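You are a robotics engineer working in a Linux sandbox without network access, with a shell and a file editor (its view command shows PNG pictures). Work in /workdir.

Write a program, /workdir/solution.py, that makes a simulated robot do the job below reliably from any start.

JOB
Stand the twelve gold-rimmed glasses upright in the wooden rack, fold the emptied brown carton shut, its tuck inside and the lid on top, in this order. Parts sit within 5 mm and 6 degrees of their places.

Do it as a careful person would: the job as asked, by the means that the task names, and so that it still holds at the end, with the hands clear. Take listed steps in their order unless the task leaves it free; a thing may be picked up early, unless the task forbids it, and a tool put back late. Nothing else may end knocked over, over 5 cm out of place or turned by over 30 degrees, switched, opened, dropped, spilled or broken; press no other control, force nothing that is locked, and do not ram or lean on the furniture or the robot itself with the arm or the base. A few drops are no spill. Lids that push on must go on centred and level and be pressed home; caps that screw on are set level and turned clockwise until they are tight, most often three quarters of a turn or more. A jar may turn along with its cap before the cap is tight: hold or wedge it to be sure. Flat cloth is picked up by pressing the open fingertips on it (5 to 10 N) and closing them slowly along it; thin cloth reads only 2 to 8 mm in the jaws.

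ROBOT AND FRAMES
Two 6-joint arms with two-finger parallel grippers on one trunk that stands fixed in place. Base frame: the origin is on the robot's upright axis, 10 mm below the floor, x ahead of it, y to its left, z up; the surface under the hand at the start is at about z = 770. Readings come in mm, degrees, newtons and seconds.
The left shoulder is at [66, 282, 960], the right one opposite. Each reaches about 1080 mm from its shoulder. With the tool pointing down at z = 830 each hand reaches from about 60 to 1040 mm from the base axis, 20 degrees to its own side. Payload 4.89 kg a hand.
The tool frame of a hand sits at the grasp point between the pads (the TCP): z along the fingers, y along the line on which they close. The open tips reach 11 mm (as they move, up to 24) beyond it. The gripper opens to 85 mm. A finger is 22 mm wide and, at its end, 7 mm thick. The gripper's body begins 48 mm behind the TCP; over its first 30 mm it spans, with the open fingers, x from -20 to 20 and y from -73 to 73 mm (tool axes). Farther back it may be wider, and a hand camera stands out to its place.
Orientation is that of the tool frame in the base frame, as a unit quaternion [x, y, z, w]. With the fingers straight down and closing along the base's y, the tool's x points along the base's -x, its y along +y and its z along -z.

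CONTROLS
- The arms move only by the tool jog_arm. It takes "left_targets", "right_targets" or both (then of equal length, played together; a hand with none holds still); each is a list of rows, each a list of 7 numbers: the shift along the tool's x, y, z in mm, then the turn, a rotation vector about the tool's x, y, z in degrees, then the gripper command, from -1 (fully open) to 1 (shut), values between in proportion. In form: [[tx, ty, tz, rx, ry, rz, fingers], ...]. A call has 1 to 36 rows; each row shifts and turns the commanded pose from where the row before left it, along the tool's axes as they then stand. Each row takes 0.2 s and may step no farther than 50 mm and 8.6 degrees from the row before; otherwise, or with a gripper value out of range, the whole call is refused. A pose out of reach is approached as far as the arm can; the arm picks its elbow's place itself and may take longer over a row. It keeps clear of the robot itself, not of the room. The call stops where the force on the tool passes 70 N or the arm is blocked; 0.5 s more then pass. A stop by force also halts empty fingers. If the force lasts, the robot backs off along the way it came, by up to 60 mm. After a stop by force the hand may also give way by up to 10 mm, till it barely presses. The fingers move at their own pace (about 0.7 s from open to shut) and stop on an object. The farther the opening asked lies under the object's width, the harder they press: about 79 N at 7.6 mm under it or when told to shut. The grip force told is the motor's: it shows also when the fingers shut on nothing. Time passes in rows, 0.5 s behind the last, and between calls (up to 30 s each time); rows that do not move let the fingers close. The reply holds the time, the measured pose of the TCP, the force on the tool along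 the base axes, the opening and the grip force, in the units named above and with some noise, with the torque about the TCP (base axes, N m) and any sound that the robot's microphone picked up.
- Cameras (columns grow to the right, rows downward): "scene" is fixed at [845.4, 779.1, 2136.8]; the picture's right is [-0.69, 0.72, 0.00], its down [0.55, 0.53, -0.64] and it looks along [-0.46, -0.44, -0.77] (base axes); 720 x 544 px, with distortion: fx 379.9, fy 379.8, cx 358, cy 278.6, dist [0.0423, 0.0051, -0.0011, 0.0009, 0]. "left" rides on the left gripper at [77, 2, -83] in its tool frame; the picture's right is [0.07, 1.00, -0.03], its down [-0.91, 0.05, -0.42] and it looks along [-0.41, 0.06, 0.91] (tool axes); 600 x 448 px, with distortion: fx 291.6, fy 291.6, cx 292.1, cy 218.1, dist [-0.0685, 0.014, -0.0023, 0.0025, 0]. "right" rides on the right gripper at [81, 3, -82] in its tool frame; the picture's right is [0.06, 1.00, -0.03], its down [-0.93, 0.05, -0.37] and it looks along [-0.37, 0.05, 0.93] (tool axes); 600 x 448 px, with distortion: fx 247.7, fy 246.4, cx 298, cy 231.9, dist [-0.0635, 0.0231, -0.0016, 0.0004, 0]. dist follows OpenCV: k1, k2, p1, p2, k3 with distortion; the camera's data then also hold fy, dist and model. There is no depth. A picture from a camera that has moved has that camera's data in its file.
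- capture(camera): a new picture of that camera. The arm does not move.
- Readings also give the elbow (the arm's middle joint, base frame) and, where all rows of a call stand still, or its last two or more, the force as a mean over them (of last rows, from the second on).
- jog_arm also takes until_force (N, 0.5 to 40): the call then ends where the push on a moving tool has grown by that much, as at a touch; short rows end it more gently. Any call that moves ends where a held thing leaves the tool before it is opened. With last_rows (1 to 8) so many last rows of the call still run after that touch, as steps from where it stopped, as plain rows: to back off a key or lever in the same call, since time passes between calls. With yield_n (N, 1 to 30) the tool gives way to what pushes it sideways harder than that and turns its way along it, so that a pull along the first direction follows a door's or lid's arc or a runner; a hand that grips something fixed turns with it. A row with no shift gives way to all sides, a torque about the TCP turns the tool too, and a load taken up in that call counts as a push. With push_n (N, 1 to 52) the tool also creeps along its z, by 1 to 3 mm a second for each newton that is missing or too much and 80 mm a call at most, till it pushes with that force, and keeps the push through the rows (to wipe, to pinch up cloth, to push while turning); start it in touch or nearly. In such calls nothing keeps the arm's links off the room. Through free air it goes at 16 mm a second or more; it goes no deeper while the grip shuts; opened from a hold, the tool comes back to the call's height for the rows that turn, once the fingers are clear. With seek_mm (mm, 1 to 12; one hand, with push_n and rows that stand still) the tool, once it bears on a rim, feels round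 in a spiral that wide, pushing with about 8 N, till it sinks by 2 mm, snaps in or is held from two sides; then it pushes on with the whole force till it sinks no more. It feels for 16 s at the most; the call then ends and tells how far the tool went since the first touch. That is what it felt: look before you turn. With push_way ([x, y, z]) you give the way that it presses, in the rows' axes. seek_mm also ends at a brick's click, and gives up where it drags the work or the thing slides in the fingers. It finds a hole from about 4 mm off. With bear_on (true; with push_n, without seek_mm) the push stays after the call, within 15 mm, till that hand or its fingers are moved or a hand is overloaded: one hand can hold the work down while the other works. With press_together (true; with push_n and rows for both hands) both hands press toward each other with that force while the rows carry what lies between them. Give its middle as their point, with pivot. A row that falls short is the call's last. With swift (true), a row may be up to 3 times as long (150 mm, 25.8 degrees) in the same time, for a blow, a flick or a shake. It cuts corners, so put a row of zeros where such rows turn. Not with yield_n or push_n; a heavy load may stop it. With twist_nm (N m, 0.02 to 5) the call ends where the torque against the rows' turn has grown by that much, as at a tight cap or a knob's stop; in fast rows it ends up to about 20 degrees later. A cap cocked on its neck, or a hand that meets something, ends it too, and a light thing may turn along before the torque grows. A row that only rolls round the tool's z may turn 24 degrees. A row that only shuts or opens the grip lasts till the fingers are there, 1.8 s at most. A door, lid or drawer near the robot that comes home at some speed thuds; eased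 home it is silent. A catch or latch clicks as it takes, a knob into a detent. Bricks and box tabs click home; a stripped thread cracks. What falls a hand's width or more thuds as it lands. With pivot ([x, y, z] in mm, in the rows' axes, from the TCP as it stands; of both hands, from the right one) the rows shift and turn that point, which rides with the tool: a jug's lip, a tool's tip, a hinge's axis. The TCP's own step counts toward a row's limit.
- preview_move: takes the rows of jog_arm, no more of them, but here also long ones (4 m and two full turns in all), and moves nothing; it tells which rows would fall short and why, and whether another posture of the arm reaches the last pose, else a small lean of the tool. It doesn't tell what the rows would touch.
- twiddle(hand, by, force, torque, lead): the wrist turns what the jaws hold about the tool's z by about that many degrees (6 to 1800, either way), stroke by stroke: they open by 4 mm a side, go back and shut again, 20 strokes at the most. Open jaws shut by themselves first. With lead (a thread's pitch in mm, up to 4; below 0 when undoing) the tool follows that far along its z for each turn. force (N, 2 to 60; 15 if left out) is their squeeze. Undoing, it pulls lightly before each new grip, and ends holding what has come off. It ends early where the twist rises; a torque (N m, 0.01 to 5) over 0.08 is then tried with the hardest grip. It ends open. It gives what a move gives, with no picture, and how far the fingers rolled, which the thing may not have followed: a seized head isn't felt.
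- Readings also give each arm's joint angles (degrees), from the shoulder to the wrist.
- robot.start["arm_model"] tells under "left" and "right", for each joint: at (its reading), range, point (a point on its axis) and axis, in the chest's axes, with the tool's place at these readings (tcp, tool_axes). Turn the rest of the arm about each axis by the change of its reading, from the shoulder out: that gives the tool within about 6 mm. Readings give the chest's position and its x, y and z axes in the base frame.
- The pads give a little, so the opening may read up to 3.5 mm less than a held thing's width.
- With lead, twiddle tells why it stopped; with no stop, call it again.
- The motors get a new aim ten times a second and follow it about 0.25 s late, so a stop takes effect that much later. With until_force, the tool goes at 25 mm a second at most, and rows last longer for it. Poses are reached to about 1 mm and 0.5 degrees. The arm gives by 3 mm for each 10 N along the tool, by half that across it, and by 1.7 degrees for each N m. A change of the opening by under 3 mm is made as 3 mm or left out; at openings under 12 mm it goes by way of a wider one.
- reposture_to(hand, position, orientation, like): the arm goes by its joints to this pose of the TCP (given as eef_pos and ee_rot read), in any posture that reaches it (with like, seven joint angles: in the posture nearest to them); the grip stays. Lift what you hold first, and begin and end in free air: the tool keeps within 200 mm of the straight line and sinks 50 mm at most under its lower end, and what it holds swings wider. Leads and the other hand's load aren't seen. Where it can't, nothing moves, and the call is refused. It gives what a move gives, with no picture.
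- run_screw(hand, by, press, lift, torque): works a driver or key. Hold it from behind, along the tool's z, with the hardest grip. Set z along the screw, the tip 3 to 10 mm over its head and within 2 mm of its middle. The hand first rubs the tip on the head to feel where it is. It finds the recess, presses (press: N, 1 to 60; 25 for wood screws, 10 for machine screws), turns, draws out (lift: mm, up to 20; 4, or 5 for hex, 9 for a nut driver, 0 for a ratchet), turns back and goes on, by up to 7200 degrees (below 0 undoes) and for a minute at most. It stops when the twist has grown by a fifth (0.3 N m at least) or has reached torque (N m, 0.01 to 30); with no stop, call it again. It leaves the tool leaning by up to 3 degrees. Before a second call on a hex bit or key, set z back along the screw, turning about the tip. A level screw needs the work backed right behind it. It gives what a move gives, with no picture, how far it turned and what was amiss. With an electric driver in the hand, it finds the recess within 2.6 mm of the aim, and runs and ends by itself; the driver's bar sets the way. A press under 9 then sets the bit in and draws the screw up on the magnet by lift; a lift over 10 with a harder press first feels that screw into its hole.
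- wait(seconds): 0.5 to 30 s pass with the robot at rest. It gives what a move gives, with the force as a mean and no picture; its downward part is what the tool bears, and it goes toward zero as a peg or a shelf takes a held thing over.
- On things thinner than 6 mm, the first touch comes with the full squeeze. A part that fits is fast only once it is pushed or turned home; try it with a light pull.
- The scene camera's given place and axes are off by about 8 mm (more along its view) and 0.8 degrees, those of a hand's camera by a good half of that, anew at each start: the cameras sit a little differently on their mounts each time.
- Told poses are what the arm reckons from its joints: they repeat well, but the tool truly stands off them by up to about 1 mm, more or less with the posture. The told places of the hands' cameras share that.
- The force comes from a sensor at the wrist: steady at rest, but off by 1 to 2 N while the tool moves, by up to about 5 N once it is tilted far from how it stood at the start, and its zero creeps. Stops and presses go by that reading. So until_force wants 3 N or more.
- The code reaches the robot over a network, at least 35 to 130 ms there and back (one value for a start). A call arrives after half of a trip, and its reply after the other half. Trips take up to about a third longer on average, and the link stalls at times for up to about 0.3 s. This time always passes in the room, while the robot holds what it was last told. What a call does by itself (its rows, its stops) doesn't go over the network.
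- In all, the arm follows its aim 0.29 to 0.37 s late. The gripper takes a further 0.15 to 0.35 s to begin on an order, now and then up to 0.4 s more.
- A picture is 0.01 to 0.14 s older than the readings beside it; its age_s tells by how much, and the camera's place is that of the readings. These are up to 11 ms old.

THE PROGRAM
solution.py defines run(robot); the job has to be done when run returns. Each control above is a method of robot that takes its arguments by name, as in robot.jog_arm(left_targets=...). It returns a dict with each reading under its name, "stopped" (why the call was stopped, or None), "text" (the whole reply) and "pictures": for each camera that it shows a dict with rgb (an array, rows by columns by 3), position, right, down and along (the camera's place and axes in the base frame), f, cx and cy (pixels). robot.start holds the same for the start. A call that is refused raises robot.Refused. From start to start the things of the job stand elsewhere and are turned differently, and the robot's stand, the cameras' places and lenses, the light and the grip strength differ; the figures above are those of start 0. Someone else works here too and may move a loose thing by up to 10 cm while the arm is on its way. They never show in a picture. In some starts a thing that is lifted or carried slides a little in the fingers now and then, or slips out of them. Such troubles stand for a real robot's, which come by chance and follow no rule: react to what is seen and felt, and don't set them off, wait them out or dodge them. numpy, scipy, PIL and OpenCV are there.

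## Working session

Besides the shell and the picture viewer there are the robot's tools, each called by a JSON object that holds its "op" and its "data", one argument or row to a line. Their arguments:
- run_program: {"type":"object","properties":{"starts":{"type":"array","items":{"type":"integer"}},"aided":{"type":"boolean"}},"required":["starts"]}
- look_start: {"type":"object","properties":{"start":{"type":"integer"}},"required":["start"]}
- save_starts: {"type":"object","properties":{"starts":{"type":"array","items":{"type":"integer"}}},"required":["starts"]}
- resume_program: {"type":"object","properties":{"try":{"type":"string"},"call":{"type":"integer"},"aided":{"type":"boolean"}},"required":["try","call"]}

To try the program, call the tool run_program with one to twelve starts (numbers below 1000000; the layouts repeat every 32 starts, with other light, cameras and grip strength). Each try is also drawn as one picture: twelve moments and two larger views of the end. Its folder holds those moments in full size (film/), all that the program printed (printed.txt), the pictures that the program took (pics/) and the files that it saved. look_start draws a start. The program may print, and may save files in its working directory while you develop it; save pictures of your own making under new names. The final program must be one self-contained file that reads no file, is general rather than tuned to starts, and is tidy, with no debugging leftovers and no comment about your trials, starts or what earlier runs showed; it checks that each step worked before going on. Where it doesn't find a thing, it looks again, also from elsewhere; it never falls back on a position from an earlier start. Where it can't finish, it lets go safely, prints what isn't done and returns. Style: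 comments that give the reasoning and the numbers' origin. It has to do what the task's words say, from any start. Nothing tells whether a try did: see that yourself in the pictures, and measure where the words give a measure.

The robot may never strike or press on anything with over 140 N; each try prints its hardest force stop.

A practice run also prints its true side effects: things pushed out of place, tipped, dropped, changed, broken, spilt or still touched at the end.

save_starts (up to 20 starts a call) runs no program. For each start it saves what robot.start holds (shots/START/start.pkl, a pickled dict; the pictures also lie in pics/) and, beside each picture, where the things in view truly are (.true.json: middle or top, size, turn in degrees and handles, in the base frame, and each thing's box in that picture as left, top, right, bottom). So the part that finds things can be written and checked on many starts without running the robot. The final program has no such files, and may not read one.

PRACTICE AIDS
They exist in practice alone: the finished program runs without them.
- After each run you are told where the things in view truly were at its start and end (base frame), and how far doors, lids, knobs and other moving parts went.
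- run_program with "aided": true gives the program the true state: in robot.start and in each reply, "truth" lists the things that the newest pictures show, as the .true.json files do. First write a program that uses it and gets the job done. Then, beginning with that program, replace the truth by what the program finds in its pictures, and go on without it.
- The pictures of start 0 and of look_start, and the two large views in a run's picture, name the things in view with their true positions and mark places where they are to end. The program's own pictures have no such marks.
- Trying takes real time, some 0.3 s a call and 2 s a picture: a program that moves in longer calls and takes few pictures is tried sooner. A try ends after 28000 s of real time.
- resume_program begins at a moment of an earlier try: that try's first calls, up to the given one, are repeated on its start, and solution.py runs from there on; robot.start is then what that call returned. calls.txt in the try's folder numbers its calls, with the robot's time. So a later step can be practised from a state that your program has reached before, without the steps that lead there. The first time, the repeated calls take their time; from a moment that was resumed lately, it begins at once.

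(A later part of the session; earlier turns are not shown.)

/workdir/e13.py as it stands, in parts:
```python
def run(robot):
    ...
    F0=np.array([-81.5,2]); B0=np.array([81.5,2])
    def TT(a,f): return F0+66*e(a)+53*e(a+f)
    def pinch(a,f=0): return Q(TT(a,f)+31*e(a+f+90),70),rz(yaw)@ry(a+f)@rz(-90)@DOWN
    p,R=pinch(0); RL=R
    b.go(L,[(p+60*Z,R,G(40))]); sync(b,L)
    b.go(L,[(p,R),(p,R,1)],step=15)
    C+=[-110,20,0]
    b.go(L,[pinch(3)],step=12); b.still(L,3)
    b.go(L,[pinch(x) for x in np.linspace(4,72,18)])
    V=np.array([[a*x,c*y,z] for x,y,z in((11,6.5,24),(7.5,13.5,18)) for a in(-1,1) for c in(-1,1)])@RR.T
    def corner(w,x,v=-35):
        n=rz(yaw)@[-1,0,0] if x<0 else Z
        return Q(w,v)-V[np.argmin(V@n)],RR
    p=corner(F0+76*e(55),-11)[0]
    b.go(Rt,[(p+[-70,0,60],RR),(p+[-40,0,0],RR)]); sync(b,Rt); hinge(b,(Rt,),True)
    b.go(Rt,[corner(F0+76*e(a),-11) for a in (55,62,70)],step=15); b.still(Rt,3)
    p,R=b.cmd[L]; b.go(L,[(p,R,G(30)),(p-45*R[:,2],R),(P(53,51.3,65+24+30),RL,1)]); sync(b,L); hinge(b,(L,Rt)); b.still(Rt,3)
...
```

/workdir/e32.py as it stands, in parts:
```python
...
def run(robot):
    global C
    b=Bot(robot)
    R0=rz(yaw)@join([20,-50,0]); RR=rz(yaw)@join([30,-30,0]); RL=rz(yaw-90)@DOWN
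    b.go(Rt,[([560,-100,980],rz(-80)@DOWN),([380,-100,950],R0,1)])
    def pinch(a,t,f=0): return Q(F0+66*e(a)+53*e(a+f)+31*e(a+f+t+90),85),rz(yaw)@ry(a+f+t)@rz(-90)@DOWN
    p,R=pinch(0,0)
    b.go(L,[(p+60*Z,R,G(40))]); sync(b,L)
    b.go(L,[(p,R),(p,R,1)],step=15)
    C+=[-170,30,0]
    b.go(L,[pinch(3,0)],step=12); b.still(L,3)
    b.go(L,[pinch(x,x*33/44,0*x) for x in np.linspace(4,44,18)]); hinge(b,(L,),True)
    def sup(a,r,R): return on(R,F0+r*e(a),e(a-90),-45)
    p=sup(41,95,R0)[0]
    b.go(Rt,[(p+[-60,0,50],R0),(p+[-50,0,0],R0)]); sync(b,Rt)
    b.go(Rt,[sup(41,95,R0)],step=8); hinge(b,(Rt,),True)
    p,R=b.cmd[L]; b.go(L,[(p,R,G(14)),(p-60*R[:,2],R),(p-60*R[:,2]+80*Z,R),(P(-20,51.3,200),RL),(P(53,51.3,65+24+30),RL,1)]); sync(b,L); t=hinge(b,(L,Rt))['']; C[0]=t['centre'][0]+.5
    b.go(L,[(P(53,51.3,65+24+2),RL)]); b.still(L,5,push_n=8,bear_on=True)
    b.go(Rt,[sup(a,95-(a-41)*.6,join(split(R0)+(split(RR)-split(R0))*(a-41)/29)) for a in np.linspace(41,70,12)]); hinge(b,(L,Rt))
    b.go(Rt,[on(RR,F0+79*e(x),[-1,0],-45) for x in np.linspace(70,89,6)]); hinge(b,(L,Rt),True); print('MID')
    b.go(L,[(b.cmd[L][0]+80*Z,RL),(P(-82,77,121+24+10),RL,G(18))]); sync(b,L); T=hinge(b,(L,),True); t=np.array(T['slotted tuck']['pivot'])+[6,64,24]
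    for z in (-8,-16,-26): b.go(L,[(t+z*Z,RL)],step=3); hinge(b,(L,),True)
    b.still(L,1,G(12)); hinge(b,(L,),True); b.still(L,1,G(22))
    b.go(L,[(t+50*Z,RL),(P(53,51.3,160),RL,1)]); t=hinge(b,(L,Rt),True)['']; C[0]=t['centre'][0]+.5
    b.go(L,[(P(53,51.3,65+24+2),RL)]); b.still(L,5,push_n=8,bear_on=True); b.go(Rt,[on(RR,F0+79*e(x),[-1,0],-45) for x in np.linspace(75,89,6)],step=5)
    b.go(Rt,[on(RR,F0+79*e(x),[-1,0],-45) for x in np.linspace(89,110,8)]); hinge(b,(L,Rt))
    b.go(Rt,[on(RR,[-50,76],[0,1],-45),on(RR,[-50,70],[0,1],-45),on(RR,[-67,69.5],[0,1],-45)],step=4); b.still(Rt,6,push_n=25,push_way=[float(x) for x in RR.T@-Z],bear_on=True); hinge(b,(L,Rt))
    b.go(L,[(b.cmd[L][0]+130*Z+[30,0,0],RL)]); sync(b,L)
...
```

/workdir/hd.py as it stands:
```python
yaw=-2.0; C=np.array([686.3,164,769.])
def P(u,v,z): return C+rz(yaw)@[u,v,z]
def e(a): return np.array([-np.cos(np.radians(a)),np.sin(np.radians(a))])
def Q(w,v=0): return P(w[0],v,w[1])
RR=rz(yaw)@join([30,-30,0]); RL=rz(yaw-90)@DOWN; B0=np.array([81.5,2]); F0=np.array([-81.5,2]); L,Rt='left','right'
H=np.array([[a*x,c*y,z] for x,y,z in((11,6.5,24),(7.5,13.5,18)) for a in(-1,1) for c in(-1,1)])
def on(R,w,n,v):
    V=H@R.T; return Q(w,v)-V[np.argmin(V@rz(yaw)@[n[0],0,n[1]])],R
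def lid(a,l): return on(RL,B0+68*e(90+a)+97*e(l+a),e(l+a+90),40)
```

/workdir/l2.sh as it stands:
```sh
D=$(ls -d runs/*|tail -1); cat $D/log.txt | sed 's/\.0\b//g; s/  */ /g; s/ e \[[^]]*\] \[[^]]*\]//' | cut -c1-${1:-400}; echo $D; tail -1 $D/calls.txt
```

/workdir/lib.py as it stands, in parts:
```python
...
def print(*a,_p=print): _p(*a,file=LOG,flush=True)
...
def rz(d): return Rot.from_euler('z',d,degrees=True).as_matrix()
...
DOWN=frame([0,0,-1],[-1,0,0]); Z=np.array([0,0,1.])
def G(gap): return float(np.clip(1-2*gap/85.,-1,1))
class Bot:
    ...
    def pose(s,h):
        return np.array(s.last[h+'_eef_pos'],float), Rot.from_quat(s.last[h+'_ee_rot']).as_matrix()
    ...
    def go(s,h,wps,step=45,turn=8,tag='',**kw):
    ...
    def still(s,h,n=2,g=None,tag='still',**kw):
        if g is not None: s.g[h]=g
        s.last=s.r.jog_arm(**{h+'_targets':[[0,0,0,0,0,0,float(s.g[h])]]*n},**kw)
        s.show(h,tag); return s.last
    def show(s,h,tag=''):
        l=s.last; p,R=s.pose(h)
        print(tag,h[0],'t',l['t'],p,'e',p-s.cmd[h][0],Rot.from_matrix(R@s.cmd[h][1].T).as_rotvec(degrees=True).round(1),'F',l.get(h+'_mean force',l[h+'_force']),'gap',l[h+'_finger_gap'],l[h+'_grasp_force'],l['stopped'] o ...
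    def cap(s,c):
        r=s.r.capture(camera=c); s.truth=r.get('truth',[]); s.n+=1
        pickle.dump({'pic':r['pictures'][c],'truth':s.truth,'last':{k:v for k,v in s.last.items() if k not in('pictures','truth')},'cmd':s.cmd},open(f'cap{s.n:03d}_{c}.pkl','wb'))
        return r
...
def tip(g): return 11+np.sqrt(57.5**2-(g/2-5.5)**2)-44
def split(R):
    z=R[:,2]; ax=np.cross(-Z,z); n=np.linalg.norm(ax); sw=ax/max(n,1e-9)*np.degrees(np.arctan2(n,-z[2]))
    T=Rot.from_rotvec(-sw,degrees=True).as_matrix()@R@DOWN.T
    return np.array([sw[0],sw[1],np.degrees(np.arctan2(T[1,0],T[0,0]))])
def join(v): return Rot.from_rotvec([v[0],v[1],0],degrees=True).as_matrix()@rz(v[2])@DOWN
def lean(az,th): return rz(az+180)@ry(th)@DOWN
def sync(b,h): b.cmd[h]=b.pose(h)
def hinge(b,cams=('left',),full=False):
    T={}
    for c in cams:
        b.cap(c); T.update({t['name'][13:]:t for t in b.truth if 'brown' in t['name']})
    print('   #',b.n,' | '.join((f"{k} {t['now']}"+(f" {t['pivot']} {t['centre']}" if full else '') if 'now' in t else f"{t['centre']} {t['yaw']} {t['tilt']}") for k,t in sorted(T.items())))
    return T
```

{"op": "resume_program", "data": {
  "try": "runs/019_start0",
  "call": 261,
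  "aided": true
}}

```text
start 0: the program crashed; ended at 561 s after 23 calls; force stops 0; side effects: none; picture: runs/053_start0/film.png
truly, at the start (base frame, mm): wooden glass rack middle [694.0, -105.0, 778.0], turned -74.0 degrees; gold-rimmed shot glass middle [853.0, 236.0, 803.0], turned -93.0 degrees; gold-rimmed shot glass middle [850.0, 185.0, 803.0], turned -93.0 degrees; gold-rimmed shot glass middle [848.0, 134.0, 803.0], turned -93.0 degrees; gold-rimmed shot glass middle [845.0, 82.0, 803.0], turned -93.0 degrees; gold-rimmed shot glass middle [800.0, 239.0, 803.0], turned -93.0 degrees; gold-rimmed shot glass middle [798.0, 188.0, 803.0], turned -93.0 degrees; gold-rimmed shot glass middle [795.0, 136.0, 803.0], turned -93.0 degrees; gold-rimmed shot glass middle [792.0, 85.0, 803.0], turned -93.0 degrees; gold-rimmed shot glass middle [748.0, 242.0, 803.0], turned -93.0 degrees; gold-rimmed shot glass middle [745.0, 190.0, 803.0], turned -93.0 degrees; gold-rimmed shot glass middle [742.0, 139.0, 803.0], turned -93.0 degrees; gold-rimmed shot glass middle [739.0, 88.0, 803.0], turned -93.0 degrees; brown carton middle [796.0, 162.0, 802.0], turned -93.0 degrees; kitchen scale tare button middle [664.0, 374.0, 789.0], slid to -0.0 (shut 0.0, open 2.0); brown carton slotted tuck middle [604.0, 172.0, 782.0], turned to 40.0 degrees (shut 0.0, open 80.0)
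truly, at the end (base frame, mm): wooden glass rack middle [694.0, -105.0, 778.0], turned -74.0 degrees; gold-rimmed shot glass middle [687.0, -76.0, 809.0], turned -94.0 degrees; gold-rimmed shot glass middle [719.0, -196.0, 809.0], turned 65.0 degrees; gold-rimmed shot glass middle [645.0, -153.0, 809.0], turned -94.0 degrees; gold-rimmed shot glass middle [660.0, -212.0, 809.0], turned 70.0 degrees; gold-rimmed shot glass middle [702.0, -136.0, 809.0], turned 63.0 degrees; gold-rimmed shot glass middle [625.0, -93.0, 809.0], turned -94.0 degrees; gold-rimmed shot glass middle [780.0, -178.0, 809.0], turned 64.0 degrees; gold-rimmed shot glass middle [726.0, 0.0, 809.0], turned -94.0 degrees; gold-rimmed shot glass middle [611.0, -34.0, 809.0], turned -94.0 degrees; gold-rimmed shot glass middle [763.0, -118.0, 809.0], turned 65.0 degrees; gold-rimmed shot glass middle [666.0, -17.0, 809.0], turned -94.0 degrees; gold-rimmed shot glass middle [745.0, -58.0, 809.0], turned 68.0 degrees; brown carton middle [673.0, 181.0, 802.0], turned -92.0 degrees; brown carton front wall middle [559.0, 184.0, 771.0], turned to 90.0 degrees (shut 0.0, open 90.0); brown carton top flap middle [499.0, 185.0, 773.0], turned to 87.2 degrees (shut 0.0, open 100.0)
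truly, parts that move: kitchen scale tare button slides from 0 (shut) to 2 (open) mm: -0 at the start, -0 to -0 on the way, -0 at the end; brown carton slotted tuck turns from 0 (shut) to 80 (open) degrees: 40 at the start, 1.7 to 40.1 on the way, 25 at the end; brown carton top flap turns from 0 (shut) to 100 (open) degrees: 88.1 at the start, 87 to 91.2 on the way, 87.2 at the end; brown carton back wall turns from 0 (shut) to 90 (open) degrees: 53.9 at the start, 53.9 to 54.2 on the way, 54.2 at the end; brown carton front wall turns from 0 (shut) to 90 (open) degrees: 90 at the start, 90 to 90 on the way, 90 at the end
Traceback (most recent call last):
  File "solution.py", line 133, in run
    b.go(L,[(b.cmd[L][0]+80*Z,RL),(P(-82,77,121+24+10),RL,G(18))]); sync(b,L); T=hinge(b,(L,),True); t=np.array(T['slotted tuck']['pivot'])+[6,64,24]
                                                                                                                ~^^^^^^^^^^^^^^^^
KeyError: 'slotted tuck'
```

```bash
cd /workdir && sh l2.sh 220 | grep -E "#|heard|still l|still r"
```

```text
still l t 533.7 [429.3 266.3 808.3] F [0.68, 0.47, -0.1] gap 1.5 71.9 
 # 1 [620, 176, 802] -91 1 | slotted tuck 27.1 [458, 179, 857] [468, 179, 860] | top flap 87.5 [493, 179, 818] [476, 179, 838]
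 # 2 [620, 176, 802] -91 1 | slotted tuck 27.1 [458, 180, 858] [468, 180, 860] | top flap 87.4 [493, 179, 818] [476, 179, 838]
 # 4 [672, 181, 802] -92 0 | slotted tuck 25 | top flap 87
still l t 552.5 [726.9 227. 856.6] F [-0.61, 0.7, 6.1] gap 0 68.6 {'left_still pressing with': 8}
 # 6 [673, 181, 802] -92 0 | back wall 54.1 | front wall 90
 # 8 [673, 181, 802] -92 0 | back wall 54.2 [754, 178, 771] [782, 177, 791] | front wall 90 [592, 183, 771] [559, 184, 771]
 # 9 [673, 181, 802] -92 0 | front wall 90 [591, 183, 771] [559, 184, 771] | top flap 87.2 [526, 185, 771] [499, 185, 773]
```

```bash
cd /workdir && python3 - <<'E'
s=open('e32.py').read()
s=s.replace("x*33/44","0").replace("linspace(4,44,18)","linspace(4,72,18)").replace("R0=rz(yaw)@join([20,-50,0])","R0=rz(yaw)@join([30,-30,0])")
s=s.replace("p=sup(41,95,R0)[0]","p=sup(55,79,R0)[0]").replace("[sup(41,95,R0)]","[sup(70,79,R0)]")
s='\n'.join(l for l in s.split('\n') if '95-(a-41)' not in l)
s=s.replace("np.linspace(70,89,6)","np.linspace(66,87,6)")
open('e32.py','w').write(s)
E
cat lib.py hd.py e32.py > solution.py
```

```text
(no output)
```

{"op": "resume_program", "data": {
  "try": "runs/019_start0",
  "call": 261,
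  "aided": true
}}

```text
start 0: the program ran to its end; ended at 611 s after 55 calls; force stops 0; side effects: none; picture: runs/054_start0/film.png
truly, at the start (base frame, mm): wooden glass rack middle [694.0, -105.0, 778.0], turned -74.0 degrees; gold-rimmed shot glass middle [853.0, 236.0, 803.0], turned -93.0 degrees; gold-rimmed shot glass middle [850.0, 185.0, 803.0], turned -93.0 degrees; gold-rimmed shot glass middle [848.0, 134.0, 803.0], turned -93.0 degrees; gold-rimmed shot glass middle [845.0, 82.0, 803.0], turned -93.0 degrees; gold-rimmed shot glass middle [800.0, 239.0, 803.0], turned -93.0 degrees; gold-rimmed shot glass middle [798.0, 188.0, 803.0], turned -93.0 degrees; gold-rimmed shot glass middle [795.0, 136.0, 803.0], turned -93.0 degrees; gold-rimmed shot glass middle [792.0, 85.0, 803.0], turned -93.0 degrees; gold-rimmed shot glass middle [748.0, 242.0, 803.0], turned -93.0 degrees; gold-rimmed shot glass middle [745.0, 190.0, 803.0], turned -93.0 degrees; gold-rimmed shot glass middle [742.0, 139.0, 803.0], turned -93.0 degrees; gold-rimmed shot glass middle [739.0, 88.0, 803.0], turned -93.0 degrees; brown carton middle [796.0, 162.0, 802.0], turned -93.0 degrees; kitchen scale tare button middle [664.0, 374.0, 789.0], slid to -0.0 (shut 0.0, open 2.0); brown carton slotted tuck middle [604.0, 172.0, 782.0], turned to 40.0 degrees (shut 0.0, open 80.0)
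truly, at the end (base frame, mm): wooden glass rack middle [694.0, -106.0, 778.0], turned -74.0 degrees; gold-rimmed shot glass middle [688.0, -76.0, 809.0], turned -94.0 degrees; gold-rimmed shot glass middle [719.0, -196.0, 809.0], turned 65.0 degrees; gold-rimmed shot glass middle [645.0, -153.0, 809.0], turned -94.0 degrees; gold-rimmed shot glass middle [660.0, -212.0, 809.0], turned 70.0 degrees; gold-rimmed shot glass middle [702.0, -136.0, 809.0], turned 63.0 degrees; gold-rimmed shot glass middle [625.0, -93.0, 809.0], turned -94.0 degrees; gold-rimmed shot glass middle [780.0, -178.0, 809.0], turned 64.0 degrees; gold-rimmed shot glass middle [726.0, 0.0, 809.0], turned -94.0 degrees; gold-rimmed shot glass middle [611.0, -34.0, 809.0], turned -94.0 degrees; gold-rimmed shot glass middle [763.0, -118.0, 809.0], turned 65.0 degrees; gold-rimmed shot glass middle [666.0, -17.0, 809.0], turned -94.0 degrees; gold-rimmed shot glass middle [745.0, -58.0, 809.0], turned 68.0 degrees; brown carton middle [650.0, 166.0, 802.0], turned -96.0 degrees; brown carton slotted tuck middle [471.0, 183.0, 800.0], turned to 72.0 degrees (shut 0.0, open 80.0); brown carton lid middle [749.0, 156.0, 874.0], turned to 15.4 degrees (shut 0.0, open 100.0)
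truly, parts that move: kitchen scale tare button slides from 0 (shut) to 2 (open) mm: -0 at the start, -0 to -0 on the way, -0 at the end; brown carton slotted tuck turns from 0 (shut) to 80 (open) degrees: 40 at the start, 1.6 to 72 on the way, 72 at the end; brown carton top flap turns from 0 (shut) to 100 (open) degrees: 88.1 at the start, -0 to 91.2 on the way, -0 at the end; brown carton lid turns from 0 (shut) to 100 (open) degrees: -0 at the start, -0 to 15.4 on the way, 15.4 at the end; brown carton back wall turns from 0 (shut) to 90 (open) degrees: 7.5 at the start, 7.5 to 7.5 on the way, 7.5 at the end
```

```bash
cd /workdir && sh l2.sh 220 | grep -E "#|heard|still l|still r"
```

```text
still l t 533.7 [429.6 265.2 807.2] F [0.79, 0.3, -0.27] gap 1.5 71.9 
 # 1 [631, 177, 803] -91 0 | slotted tuck 1.9 [507, 178, 882] [516, 178, 885] | top flap 86.4 [524, 178, 833] [515, 178, 857]
 # 2 [633, 177, 803] -91 1 | slotted tuck 2.5 [507, 178, 882] [516, 178, 885] | top flap 86.1 [525, 178, 832] [516, 178, 857]
 # 4 [636, 177, 802] -90 0 | slotted tuck 2.3 | top flap 86
still l t 551.3 [691.2 226.9 856.4] F [0.23, -0.2, 6.23] gap 0 68.6 {'left_still pressing with': 8}
 # 6 [637, 177, 802] -90 0 | slotted tuck 2.4 [550, 176, 889] [560, 176, 889] | top flap 85.9 [551, 176, 836] [550, 176, 863]
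 # 7 [637, 177, 802] -90 0 | slotted tuck 2.4 [550, 176, 890] [560, 176, 889] | top flap 85.8 [550, 176, 837] [550, 176, 863]
 # 8 [640, 174, 802] -88 0 | slotted tuck 21.3 [551, 172, 889] [561, 172, 885] | top flap 78.6 [549, 172, 836] [550, 172, 863]
 # 9 [640, 174, 802] -88 0 | slotted tuck 39.3 [552, 172, 889] [559, 172, 882] | top flap 77.9 [549, 172, 836] [550, 172, 863]
 # 10 [640, 174, 802] -88 0 | slotted tuck 43.9 [553, 172, 889] [559, 172, 882] | top flap 77.6 [549, 172, 836] [551, 172, 863]
still l t 563.2 [556.4 240.6 888.1] F [0.41, 0.38, -0.12] gap 12.2 0 
 # 11 [652, 169, 802] -92 0 | slotted tuck 72 [549, 173, 887] [553, 173, 878] | top flap 80.7 [554, 173, 835] [552, 173, 861]
still l t 564.7 [556.4 240.6 888.1] F [0.42, 0.46, -0.19] gap 22 0.1 
 # 13 [652, 169, 802] -92 0 | slotted tuck 72 [549, 173, 887] [553, 173, 878] | top flap 80.7 [554, 173, 835] [551, 173, 861]
still l t 570 [707.9 228. 856.5] F [-0.75, 0.66, 6.74] gap 0 68.6 {'left_still pressing with': 8}
go r t 574.4 [574.5 130.1 861.8] F [-1.2, -2.1, 2.3] gap 0 63.6 {'left_still pressing with': 8, 'heard': 'thud, thud'}
 # 15 [654, 169, 802] -92 0 | slotted tuck 72 | top flap -0
go r t 578.3 [581.3 127. 865.1] F [0.3, -2.4, 1.1] gap 0 62.5 {'left_still pressing with': 8, 'heard': 'thud'}
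still r t 580.3 [584.1 126.9 861.6] F [3.36, -3.41, 17.4] gap 0 62.8 {'left_still pressing with': 8, 'right_still pressing with': 25}
 # 17 [653, 169, 802] -92 0 | slotted tuck 72 | top flap -0
go l t 582 [737.2 227.3 982.7] F [0.1, 0.5, -0.5] gap 0 63.6 {'right_still pressing with': 25, 'heard': 'thud'}
go l t 590.8 [646.9 228.1 866.7] F [1.1, 0.4, -0.1] gap 0 63.1 {'right_still pressing with': 25, 'heard': 'thud'}
still l t 592.8 [647.7 228.5 863. ] F [-3.8, 1.26, 18.73] gap 0 68.6 {'left_still pressing with': 25, 'right_still pressing with': 25, 'heard': 'thud'}
 # 19 [649, 166, 802] -95 0 | slotted tuck 72 [621, 169, 837] [611, 170, 834] | top flap -0 [568, 174, 837] [594, 171, 837]
 # 21 [650, 166, 802] -96 0 | lid 15.4 [779, 153, 819] [749, 156, 874] | slotted tuck 72 [461, 184, 803] [471, 183, 800]
```

```bash
cd /workdir && cat > e36.py <<'E'
yaw=2.5; C=np.array([690,153,769.])
def run(robot):
    global C,yaw
    b=Bot(robot); b.g={L:1,Rt:1}; z0=769
    def two(d,n,**kw):
        b.last=robot.jog_arm(**{h+'_targets':[[*(b.cmd[h][1].T@np.array(d)/n),0,0,0,b.g[h]]]*n for h in (L,Rt)},**kw)
        for h in (L,Rt): b.cmd[h]=(b.cmd[h][0]+d,b.cmd[h][1]); b.show(h)
        b.cap(Rt); print([(t['centre'],t['yaw'],t['tilt']) for t in b.truth if 'rack' in t['name']])
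    p,R=b.cmd[L]; d=np.array([-200,60,0]); b.go(L,[(p+7*Z,R),(p+7*Z+d,R)],step=10); C=C+d
    t=hinge(b,(L,))['']; yaw=t['yaw']+91.3; C=np.r_[t['centre'][:2],769]+rz(yaw)@[.8,-15,0]
    g=np.array([645,-153,809+31.6]); R=rz(16)@DOWN
    b.go(Rt,[([464,-50,1000],DOWN),(g+60*Z,R,G(3))]); sync(b,Rt); b.go(Rt,[(g+27*Z,R)]); b.go(Rt,[(g-6*Z,R)],step=5,until_force=4); b.still(Rt,1,G(17.8))
    S=P(64,-80,71+63.3); R2=rz(60)@DOWN
    b.go(Rt,[(g+90*Z,R),(S+15*Z,R2)],step=20); b.go(Rt,[(S-16*Z,R2)],step=3,until_force=4); b.still(Rt,1,1); S=b.pose(Rt)[0]; b.go(Rt,[(S+60*Z,R2),([600,-250,1000],rz(-30)@DOWN)])
    sync(b,L); p,R=b.cmd[L]; b.go(L,[(p+15*Z,R)],step=3); b.go(L,[(p+140*Z,R)]); hinge(b,(L,),True)
    K=np.array([694,-105,769.]); n=rz(16)@[0,1,0]
    def T(h,d,z,K,n):
        s=1 if h==L else -1; R=lean(np.degrees(np.arctan2(n[1],n[0]))-(180 if h==L else 0),12); return K+s*n*(127.5+d)+Z*z-R@[11,0,tip(70)],R,G(70)
    def grab(K,n):
        for h in (Rt,L):
            b.go(h,[T(h,5,200 if K[2]<800 else 130,K,n),T(h,5,100,K,n)]); sync(b,h); b.go(h,[T(h,5,7,K,n)],step=12)
        two([0,0,0],8,push_n=30,press_together=True,pivot=[float(x) for x in b.cmd[Rt][1].T@(K+9*Z-b.cmd[Rt][0])]); print(b.last['text'][-500:])
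    grab(K,n); pv=[float(x) for x in b.cmd[Rt][1].T@(K+9*Z-b.cmd[Rt][0])]
    two([0,0,10],4,push_n=30,press_together=True)
    two([0,0,70],10,push_n=30,press_together=True)
    two([-30,30,0],10,push_n=30,press_together=True)
E
cat lib.py hd.py e36.py > solution.py
```

```text
(no output)
```

{"op": "resume_program", "data": {
  "try": "runs/031_start0",
  "call": 376,
  "aided": true
}}

```text
start 0: the program ran to its end; ended at 754 s after 25 calls; force stops 0; side effects: glass rack is still touched; picture: runs/055_start0/film.png
truly, at the start (base frame, mm): wooden glass rack middle [694.0, -105.0, 778.0], turned -74.0 degrees; gold-rimmed shot glass middle [853.0, 236.0, 803.0], turned -93.0 degrees; gold-rimmed shot glass middle [850.0, 185.0, 803.0], turned -93.0 degrees; gold-rimmed shot glass middle [848.0, 134.0, 803.0], turned -93.0 degrees; gold-rimmed shot glass middle [845.0, 82.0, 803.0], turned -93.0 degrees; gold-rimmed shot glass middle [800.0, 239.0, 803.0], turned -93.0 degrees; gold-rimmed shot glass middle [798.0, 188.0, 803.0], turned -93.0 degrees; gold-rimmed shot glass middle [795.0, 136.0, 803.0], turned -93.0 degrees; gold-rimmed shot glass middle [792.0, 85.0, 803.0], turned -93.0 degrees; gold-rimmed shot glass middle [748.0, 242.0, 803.0], turned -93.0 degrees; gold-rimmed shot glass middle [745.0, 190.0, 803.0], turned -93.0 degrees; gold-rimmed shot glass middle [742.0, 139.0, 803.0], turned -93.0 degrees; gold-rimmed shot glass middle [739.0, 88.0, 803.0], turned -93.0 degrees; brown carton middle [796.0, 162.0, 802.0], turned -93.0 degrees; kitchen scale tare button middle [664.0, 374.0, 789.0], slid to -0.0 (shut 0.0, open 2.0); brown carton slotted tuck middle [604.0, 172.0, 782.0], turned to 40.0 degrees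 (shut 0.0, open 80.0)
truly, at the end (base frame, mm): wooden glass rack middle [665.0, -76.0, 855.0], turned -74.0 degrees; gold-rimmed shot glass middle [658.0, -46.0, 885.0], turned -94.0 degrees; gold-rimmed shot glass middle [689.0, -166.0, 886.0], turned 64.0 degrees; gold-rimmed shot glass middle [561.0, 138.0, 872.0], turned -52.0 degrees; gold-rimmed shot glass middle [629.0, -182.0, 886.0], turned 70.0 degrees; gold-rimmed shot glass middle [672.0, -106.0, 886.0], turned 62.0 degrees; gold-rimmed shot glass middle [595.0, -62.0, 885.0], turned -95.0 degrees; gold-rimmed shot glass middle [750.0, -149.0, 886.0], turned 64.0 degrees; gold-rimmed shot glass middle [697.0, 30.0, 884.0], turned -95.0 degrees; gold-rimmed shot glass middle [733.0, -88.0, 886.0], turned 65.0 degrees; gold-rimmed shot glass middle [637.0, 13.0, 884.0], turned -94.0 degrees; gold-rimmed shot glass middle [715.0, -28.0, 885.0], turned 68.0 degrees; brown carton middle [490.0, 229.0, 802.0], turned -88.0 degrees; brown carton back wall middle [572.0, 233.0, 806.0], turned to 0.0 degrees (shut 0.0, open 90.0); brown carton lid middle [509.0, 230.0, 840.0], turned to -0.0 degrees (shut 0.0, open 100.0); round tray middle [659.0, -435.0, 781.0], turned -101.0 degrees
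truly, parts that move: kitchen scale tare button slides from 0 (shut) to 2 (open) mm: -0 at the start, -0 to -0 on the way, -0 at the end; brown carton slotted tuck turns from 0 (shut) to 80 (open) degrees: 40 at the start, 40 to 40 on the way, 40 at the end; brown carton lid turns from 0 (shut) to 100 (open) degrees: -0 at the start, -0 to -0 on the way, -0 at the end; brown carton top flap turns from 0 (shut) to 100 (open) degrees: -0 at the start, -0 to -0 on the way, -0 at the end; brown carton back wall turns from 0 (shut) to 90 (open) degrees: 0 at the start, 0 to 0 on the way, 0 at the end
```

```bash
cd /workdir && sh l2.sh 170
```

```text
go l t 700.3 [473.6 279. 863.5] F [3.6, -0.4, 16.1] gap 0 68.5 
 # 1 [491, 229, 802] -88 0 | lid -0 | top flap -0
go r t 703.6 [ 645.8 -153. 901.1] F [0, -0.7, 0.1] gap 1.9 0.1 
go r t 704.6 [ 645.5 -153.1 868. ] F [0.2, -2, 0.1] gap 1.9 0.2 
go r t 706.8 [ 645.1 -153.2 835.7] F [0.7, -0.9, 0.5] gap 1.9 0.1 
still r t 712.7 [ 644.9 -153.3 835.9] F [0.37, -1.49, 1] gap 11.8 0.1 
go r t 717.8 [560.3 138. 918.3] F [0.2, -1.9, -0.9] gap 12.5 0.1 
go r t 720.4 [560.2 137.8 899.6] F [0.5, -1.1, 0.9] gap 14.8 0.1 stopped in row 10 (right hand): the force on the tool changed by as much as was asked; the commanded pose
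still r t 722.1 [560.6 137.8 898.7] F [0.18, -1.5, 0.93] gap 0 62.1 
go r t 725.8 [ 600.2 -250.5 999. ] F [0.5, -1.6, -0.3] gap 0 61.7 
go l t 728.5 [471.6 278.9 878. ] F [0.9, 0.7, -1] gap 0 63 
go l t 729.9 [ 471.4 279.1 1003.5] F [0.8, 0.6, -0.5] gap 0 62.8 
 # 2 [490, 229, 802] -88 0 | lid -0 [572, 233, 840] [509, 230, 840] | top flap -0 [409, 226, 837] [435, 227, 837]
go r t 732.6 [ 735.4 -245.5 881.5] F [0.5, -1.5, -0.2] gap 70.3 0 
go r t 735 [ 734.2 -245.4 789.2] F [0.4, -1.6, -0.5] gap 70.3 0 
go l t 741.4 [652.8 35.5 882.7] F [1.3, 0.7, -0.4] gap 70.3 0 
go l t 743.8 [653.3 36.1 789.6] F [1.2, 0.7, -0.7] gap 70.3 0.1 
 l t 746.2 [654.7 30.9 789.8] F [-7.57, 21.92, 1.77] gap 70.7 3.6 
 r t 746.2 [ 732.9 -240.9 789.9] F [5.81, -22.45, -1.88] gap 70.3 1.3 
[([694, -105, 778], -74, 0)]
.055, -0.075]
right_force: [7.3, -28.3, -2.4]
right_mean force: [5.81, -22.45, -1.88]
right_torque: [-0.18, -0.07, 0.37]
right_finger_gap: 70.3
right_grasp_force: 1.3
right_joint angles: [0.1, 41.4, 0, 87.5, 125.8, 79.7, 73.7]
right_elbow: [341.2, -411.9, 1278.9]
left joints allow a turn about the tool's z of: [300, -40]
right joints allow a turn about the tool's z of: [100, -250]
chest position: [-0.2, -0, 960]
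chest axes: [[1, 0, 0.0001], [0, 1, 0], [-0.0001, 0, 1]]
 l t 748 [655.9 31.5 794.4] F [-6.6, 27.9, -6.4] gap 70.3 1.5 
 r t 748 [ 733.1 -240.7 799. ] F [7.9, -29.4, -4.5] gap 70.3 0.5 
[([695, -105, 785], -74, 1)]
 l t 750.9 [655.7 30.9 864.5] F [-6.5, 28.8, -6.6] gap 70.3 0.9 
 r t 750.9 [ 733.3 -241.1 868.2] F [7.3, -29.9, -4.9] gap 70.3 0.8 
[([695, -105, 855], -74, 1)]
 l t 753.8 [625.5 60.5 864.9] F [-6.3, 28.9, -5.9] gap 70.3 0.7 
 r t 753.8 [ 702.8 -211.4 867.7] F [8.1, -29.8, -4.9] gap 70.3 0.9 
[([665, -76, 855], -74, 1)]
runs/055_start0
401 754.0 s capture
```

```bash
cd /workdir && ls && cat lib.py && cat hd.py
```

```text
e1.py
e10.py
e11.py
e12.py
e13.py
e14.py
e15.py
e16.py
e17.py
e18.py
e19.py
e2.py
e20.py
e21.py
e22.py
e23.py
e24.py
e25.py
e26.py
e27.py
e28.py
e29.py
e3.py
e30.py
e31.py
e32.py
e33.py
e34.py
e35.py
e36.py
e4.py
e5.py
e6.py
e7.py
e8.py
e8b.py
e9.py
hd.py
kin.py
l2.sh
lg.sh
lib.py
off.py
pics
pre.py
runs
shots
solution.py
start0
summ.py
t1.py
t2.py
t3.py
t4.py
t5.py
t6.py
up.py
v
vt.py
import numpy as np, cv2, json, pickle
from scipy.spatial.transform import Rotation as Rot, Slerp
np.set_printoptions(precision=2,suppress=True,linewidth=200)
LOG=open('log.txt','w')
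def print(*a,_p=print): _p(*a,file=LOG,flush=True)
def unit(v):
    v=np.asarray(v,float); return v/np.linalg.norm(v)
def frame(z,x):
    z=unit(z); x=np.asarray(x,float); x=unit(x-z*(x@z)); return np.column_stack([x,np.cross(z,x),z])
def rz(d): return Rot.from_euler('z',d,degrees=True).as_matrix()
def ry(d): return Rot.from_euler('y',d,degrees=True).as_matrix()
def rx(d): return Rot.from_euler('x',d,degrees=True).as_matrix()
DOWN=frame([0,0,-1],[-1,0,0]); Z=np.array([0,0,1.])
def G(gap): return float(np.clip(1-2*gap/85.,-1,1))
class Bot:
    def __init__(s,robot):
        s.r=robot; s.last=robot.start; s.g={h:G(robot.start[h+'_finger_gap']) for h in('left','right')}
        s.cmd={h:s.pose(h) for h in ('left','right')}
        s.cam={'left':(np.array([76.6,3,-83.2]),np.array([[0.0712,-0.9071,-0.4149],[0.9968,0.0501,0.0612],[-0.0347,-0.418,0.9078]])),'right':(np.array([81,3.1,-81.2]),np.array([[0.0612,-0.9276,-0.3687],[0.9977,0.0461,0.0494],[-0.0288,-0.3709,0.9282]]))}
        s.n=0
    def pose(s,h):
        return np.array(s.last[h+'_eef_pos'],float), Rot.from_quat(s.last[h+'_ee_rot']).as_matrix()
    def path(s,h,wps,step=45,turn=8):
        p,R=s.cmd[h]; out=[]
        for w in wps:
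            q,Q=np.array(w[0],float),w[1]
            if len(w)>2 and w[2] is not None: s.g[h]=w[2]
            a,e=split(R),split(Q); p0=p
            n=max(1,int(np.ceil(np.linalg.norm(q-p)/step)))
            while True:
                Rs=[R]+[join(a+(e-a)*(i+1)/n) for i in range(n)]
                rv=[Rot.from_matrix(A.T@B).as_rotvec(degrees=True) for A,B in zip(Rs,Rs[1:])]
                m=np.linalg.norm(rv,axis=1).max()
                if m<=turn: break
                n=max(n+1,int(n*m/turn))
            if n==1 and abs(e[2]-a[2])>180: raise Exception('wrap')
            d=(q-p)/n
            for i in range(n):
                row=[float(x) for x in(*(R.T@d),*rv[i],s.g[h])]; R=Rs[i+1]; p=p+d
                out.append((row,p,R))
        return out
    def go(s,h,wps,step=45,turn=8,tag='',**kw):
        P=s.path(h,wps,step,turn)
        for i in range(0,len(P),36):
            ch=P[i:i+36]
            s.last=s.r.jog_arm(**{h+'_targets':[c[0] for c in ch]},**kw)
            if s.last['stopped']:
                import re
                m=re.search(r'row (\d+)',s.last['stopped'])
                if m and "row's line" in s.last['stopped']:
                    k=int(m.group(1))-1; a=s.cmd[h] if k==0 else ch[k-1][1:]; e=ch[k][1:]
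                    d=e[0]-a[0]; t=(s.pose(h)[0]-a[0])@d/max(d@d,1e-9)
                    s.cmd[h]=(a[0]+t*d,a[1]@Rot.from_rotvec(np.clip(t,0,1)*Rot.from_matrix(a[1].T@e[1]).as_rotvec()).as_matrix())
                else: s.cmd[h]=s.pose(h)
                break
            s.cmd[h]=ch[-1][1:]
            if 'out of reach' in s.last['text']: s.show(h,'REACH'); raise Exception('reach')
        s.show(h,tag or 'go'); return s.last
    def campose(s,h,eye,target,up):
        eye=np.array(eye,float)
        z=unit(np.array(target,float)-eye); d=-np.array(up,float); d=unit(d-z*(d@z)); C=np.column_stack([np.cross(d,z),d,z])
        t,K=s.cam[h]; R=Rot.from_matrix(C@K.T).as_matrix()
        return eye-R@t,R
    def still(s,h,n=2,g=None,tag='still',**kw):
        if g is not None: s.g[h]=g
        s.last=s.r.jog_arm(**{h+'_targets':[[0,0,0,0,0,0,float(s.g[h])]]*n},**kw)
        s.show(h,tag); return s.last
    def show(s,h,tag=''):
        l=s.last; p,R=s.pose(h)
        print(tag,h[0],'t',l['t'],p,'e',p-s.cmd[h][0],Rot.from_matrix(R@s.cmd[h][1].T).as_rotvec(degrees=True).round(1),'F',l.get(h+'_mean force',l[h+'_force']),'gap',l[h+'_finger_gap'],l[h+'_grasp_force'],l['stopped'] or '',{k:v for k,v in l.items() if k not in s.r.start and k not in('truth','pictures') and 'allow' not in k and 'mean' not in k} or '')
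    def cap(s,c):
        r=s.r.capture(camera=c); s.truth=r.get('truth',[]); s.n+=1
        pickle.dump({'pic':r['pictures'][c],'truth':s.truth,'last':{k:v for k,v in s.last.items() if k not in('pictures','truth')},'cmd':s.cmd},open(f'cap{s.n:03d}_{c}.pkl','wb'))
        return r
    def moved(s,hinges=False):
        old=[t['centre'] for t in s.r.start.get('truth',[])]
        for t in s.truth:
            if 'brown' in t['name'] and 'now' in t:
                if hinges: print('    ',t['name'][13:],t['now'],t['pivot'],t['centre'])
            elif min([np.linalg.norm(np.array(t['centre'])-o) for o in old]+[9])>1.5 and any(k in t['name'] for k in('gold','brown','rack')): print('    ',t['name'][-6:],t['centre'],t.get('tilt'),t.get('yaw'))
def carton_truth(tr):
    g=np.array([t['centre'] for t in tr if 'gold' in t['name']]); c=g.mean(0)
    ct=[t for t in tr if t['name']=='brown carton'][0]
    R=rz(ct['yaw']+90); l=(g-c)@R
    ij=np.column_stack([np.round(l[:,0]/(ct['size'][1]/3.1)),np.round(l[:,1]/(ct['size'][0]/4.03)-.5)+.5])
    A=np.linalg.lstsq(ij,(g-c)[:,:2],rcond=None)[0]
    yaw=np.degrees(np.arctan2(A[0,1]-2*A[1,0],A[0,0]+2*A[1,1]))
    return c,yaw,np.linalg.norm(A,axis=1),ct['foot_top_z']
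def tip(g): return 11+np.sqrt(57.5**2-(g/2-5.5)**2)-44
def split(R):
    z=R[:,2]; ax=np.cross(-Z,z); n=np.linalg.norm(ax); sw=ax/max(n,1e-9)*np.degrees(np.arctan2(n,-z[2]))
    T=Rot.from_rotvec(-sw,degrees=True).as_matrix()@R@DOWN.T
    return np.array([sw[0],sw[1],np.degrees(np.arctan2(T[1,0],T[0,0]))])
def join(v): return Rot.from_rotvec([v[0],v[1],0],degrees=True).as_matrix()@rz(v[2])@DOWN
def lean(az,th): return rz(az+180)@ry(th)@DOWN
def sync(b,h): b.cmd[h]=b.pose(h)
def hinge(b,cams=('left',),full=False):
    T={}
    for c in cams:
        b.cap(c); T.update({t['name'][13:]:t for t in b.truth if 'brown' in t['name']})
    print('   #',b.n,' | '.join((f"{k} {t['now']}"+(f" {t['pivot']} {t['centre']}" if full else '') if 'now' in t else f"{t['centre']} {t['yaw']} {t['tilt']}") for k,t in sorted(T.items())))
    return T
yaw=-2.0; C=np.array([686.3,164,769.])
def P(u,v,z): return C+rz(yaw)@[u,v,z]
def e(a): return np.array([-np.cos(np.radians(a)),np.sin(np.radians(a))])
def Q(w,v=0): return P(w[0],v,w[1])
RR=rz(yaw)@join([30,-30,0]); RL=rz(yaw-90)@DOWN; B0=np.array([81.5,2]); F0=np.array([-81.5,2]); L,Rt='left','right'
H=np.array([[a*x,c*y,z] for x,y,z in((11,6.5,24),(7.5,13.5,18)) for a in(-1,1) for c in(-1,1)])
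def on(R,w,n,v):
    V=H@R.T; return Q(w,v)-V[np.argmin(V@rz(yaw)@[n[0],0,n[1]])],R
def lid(a,l): return on(RL,B0+68*e(90+a)+97*e(l+a),e(l+a+90),40)
```

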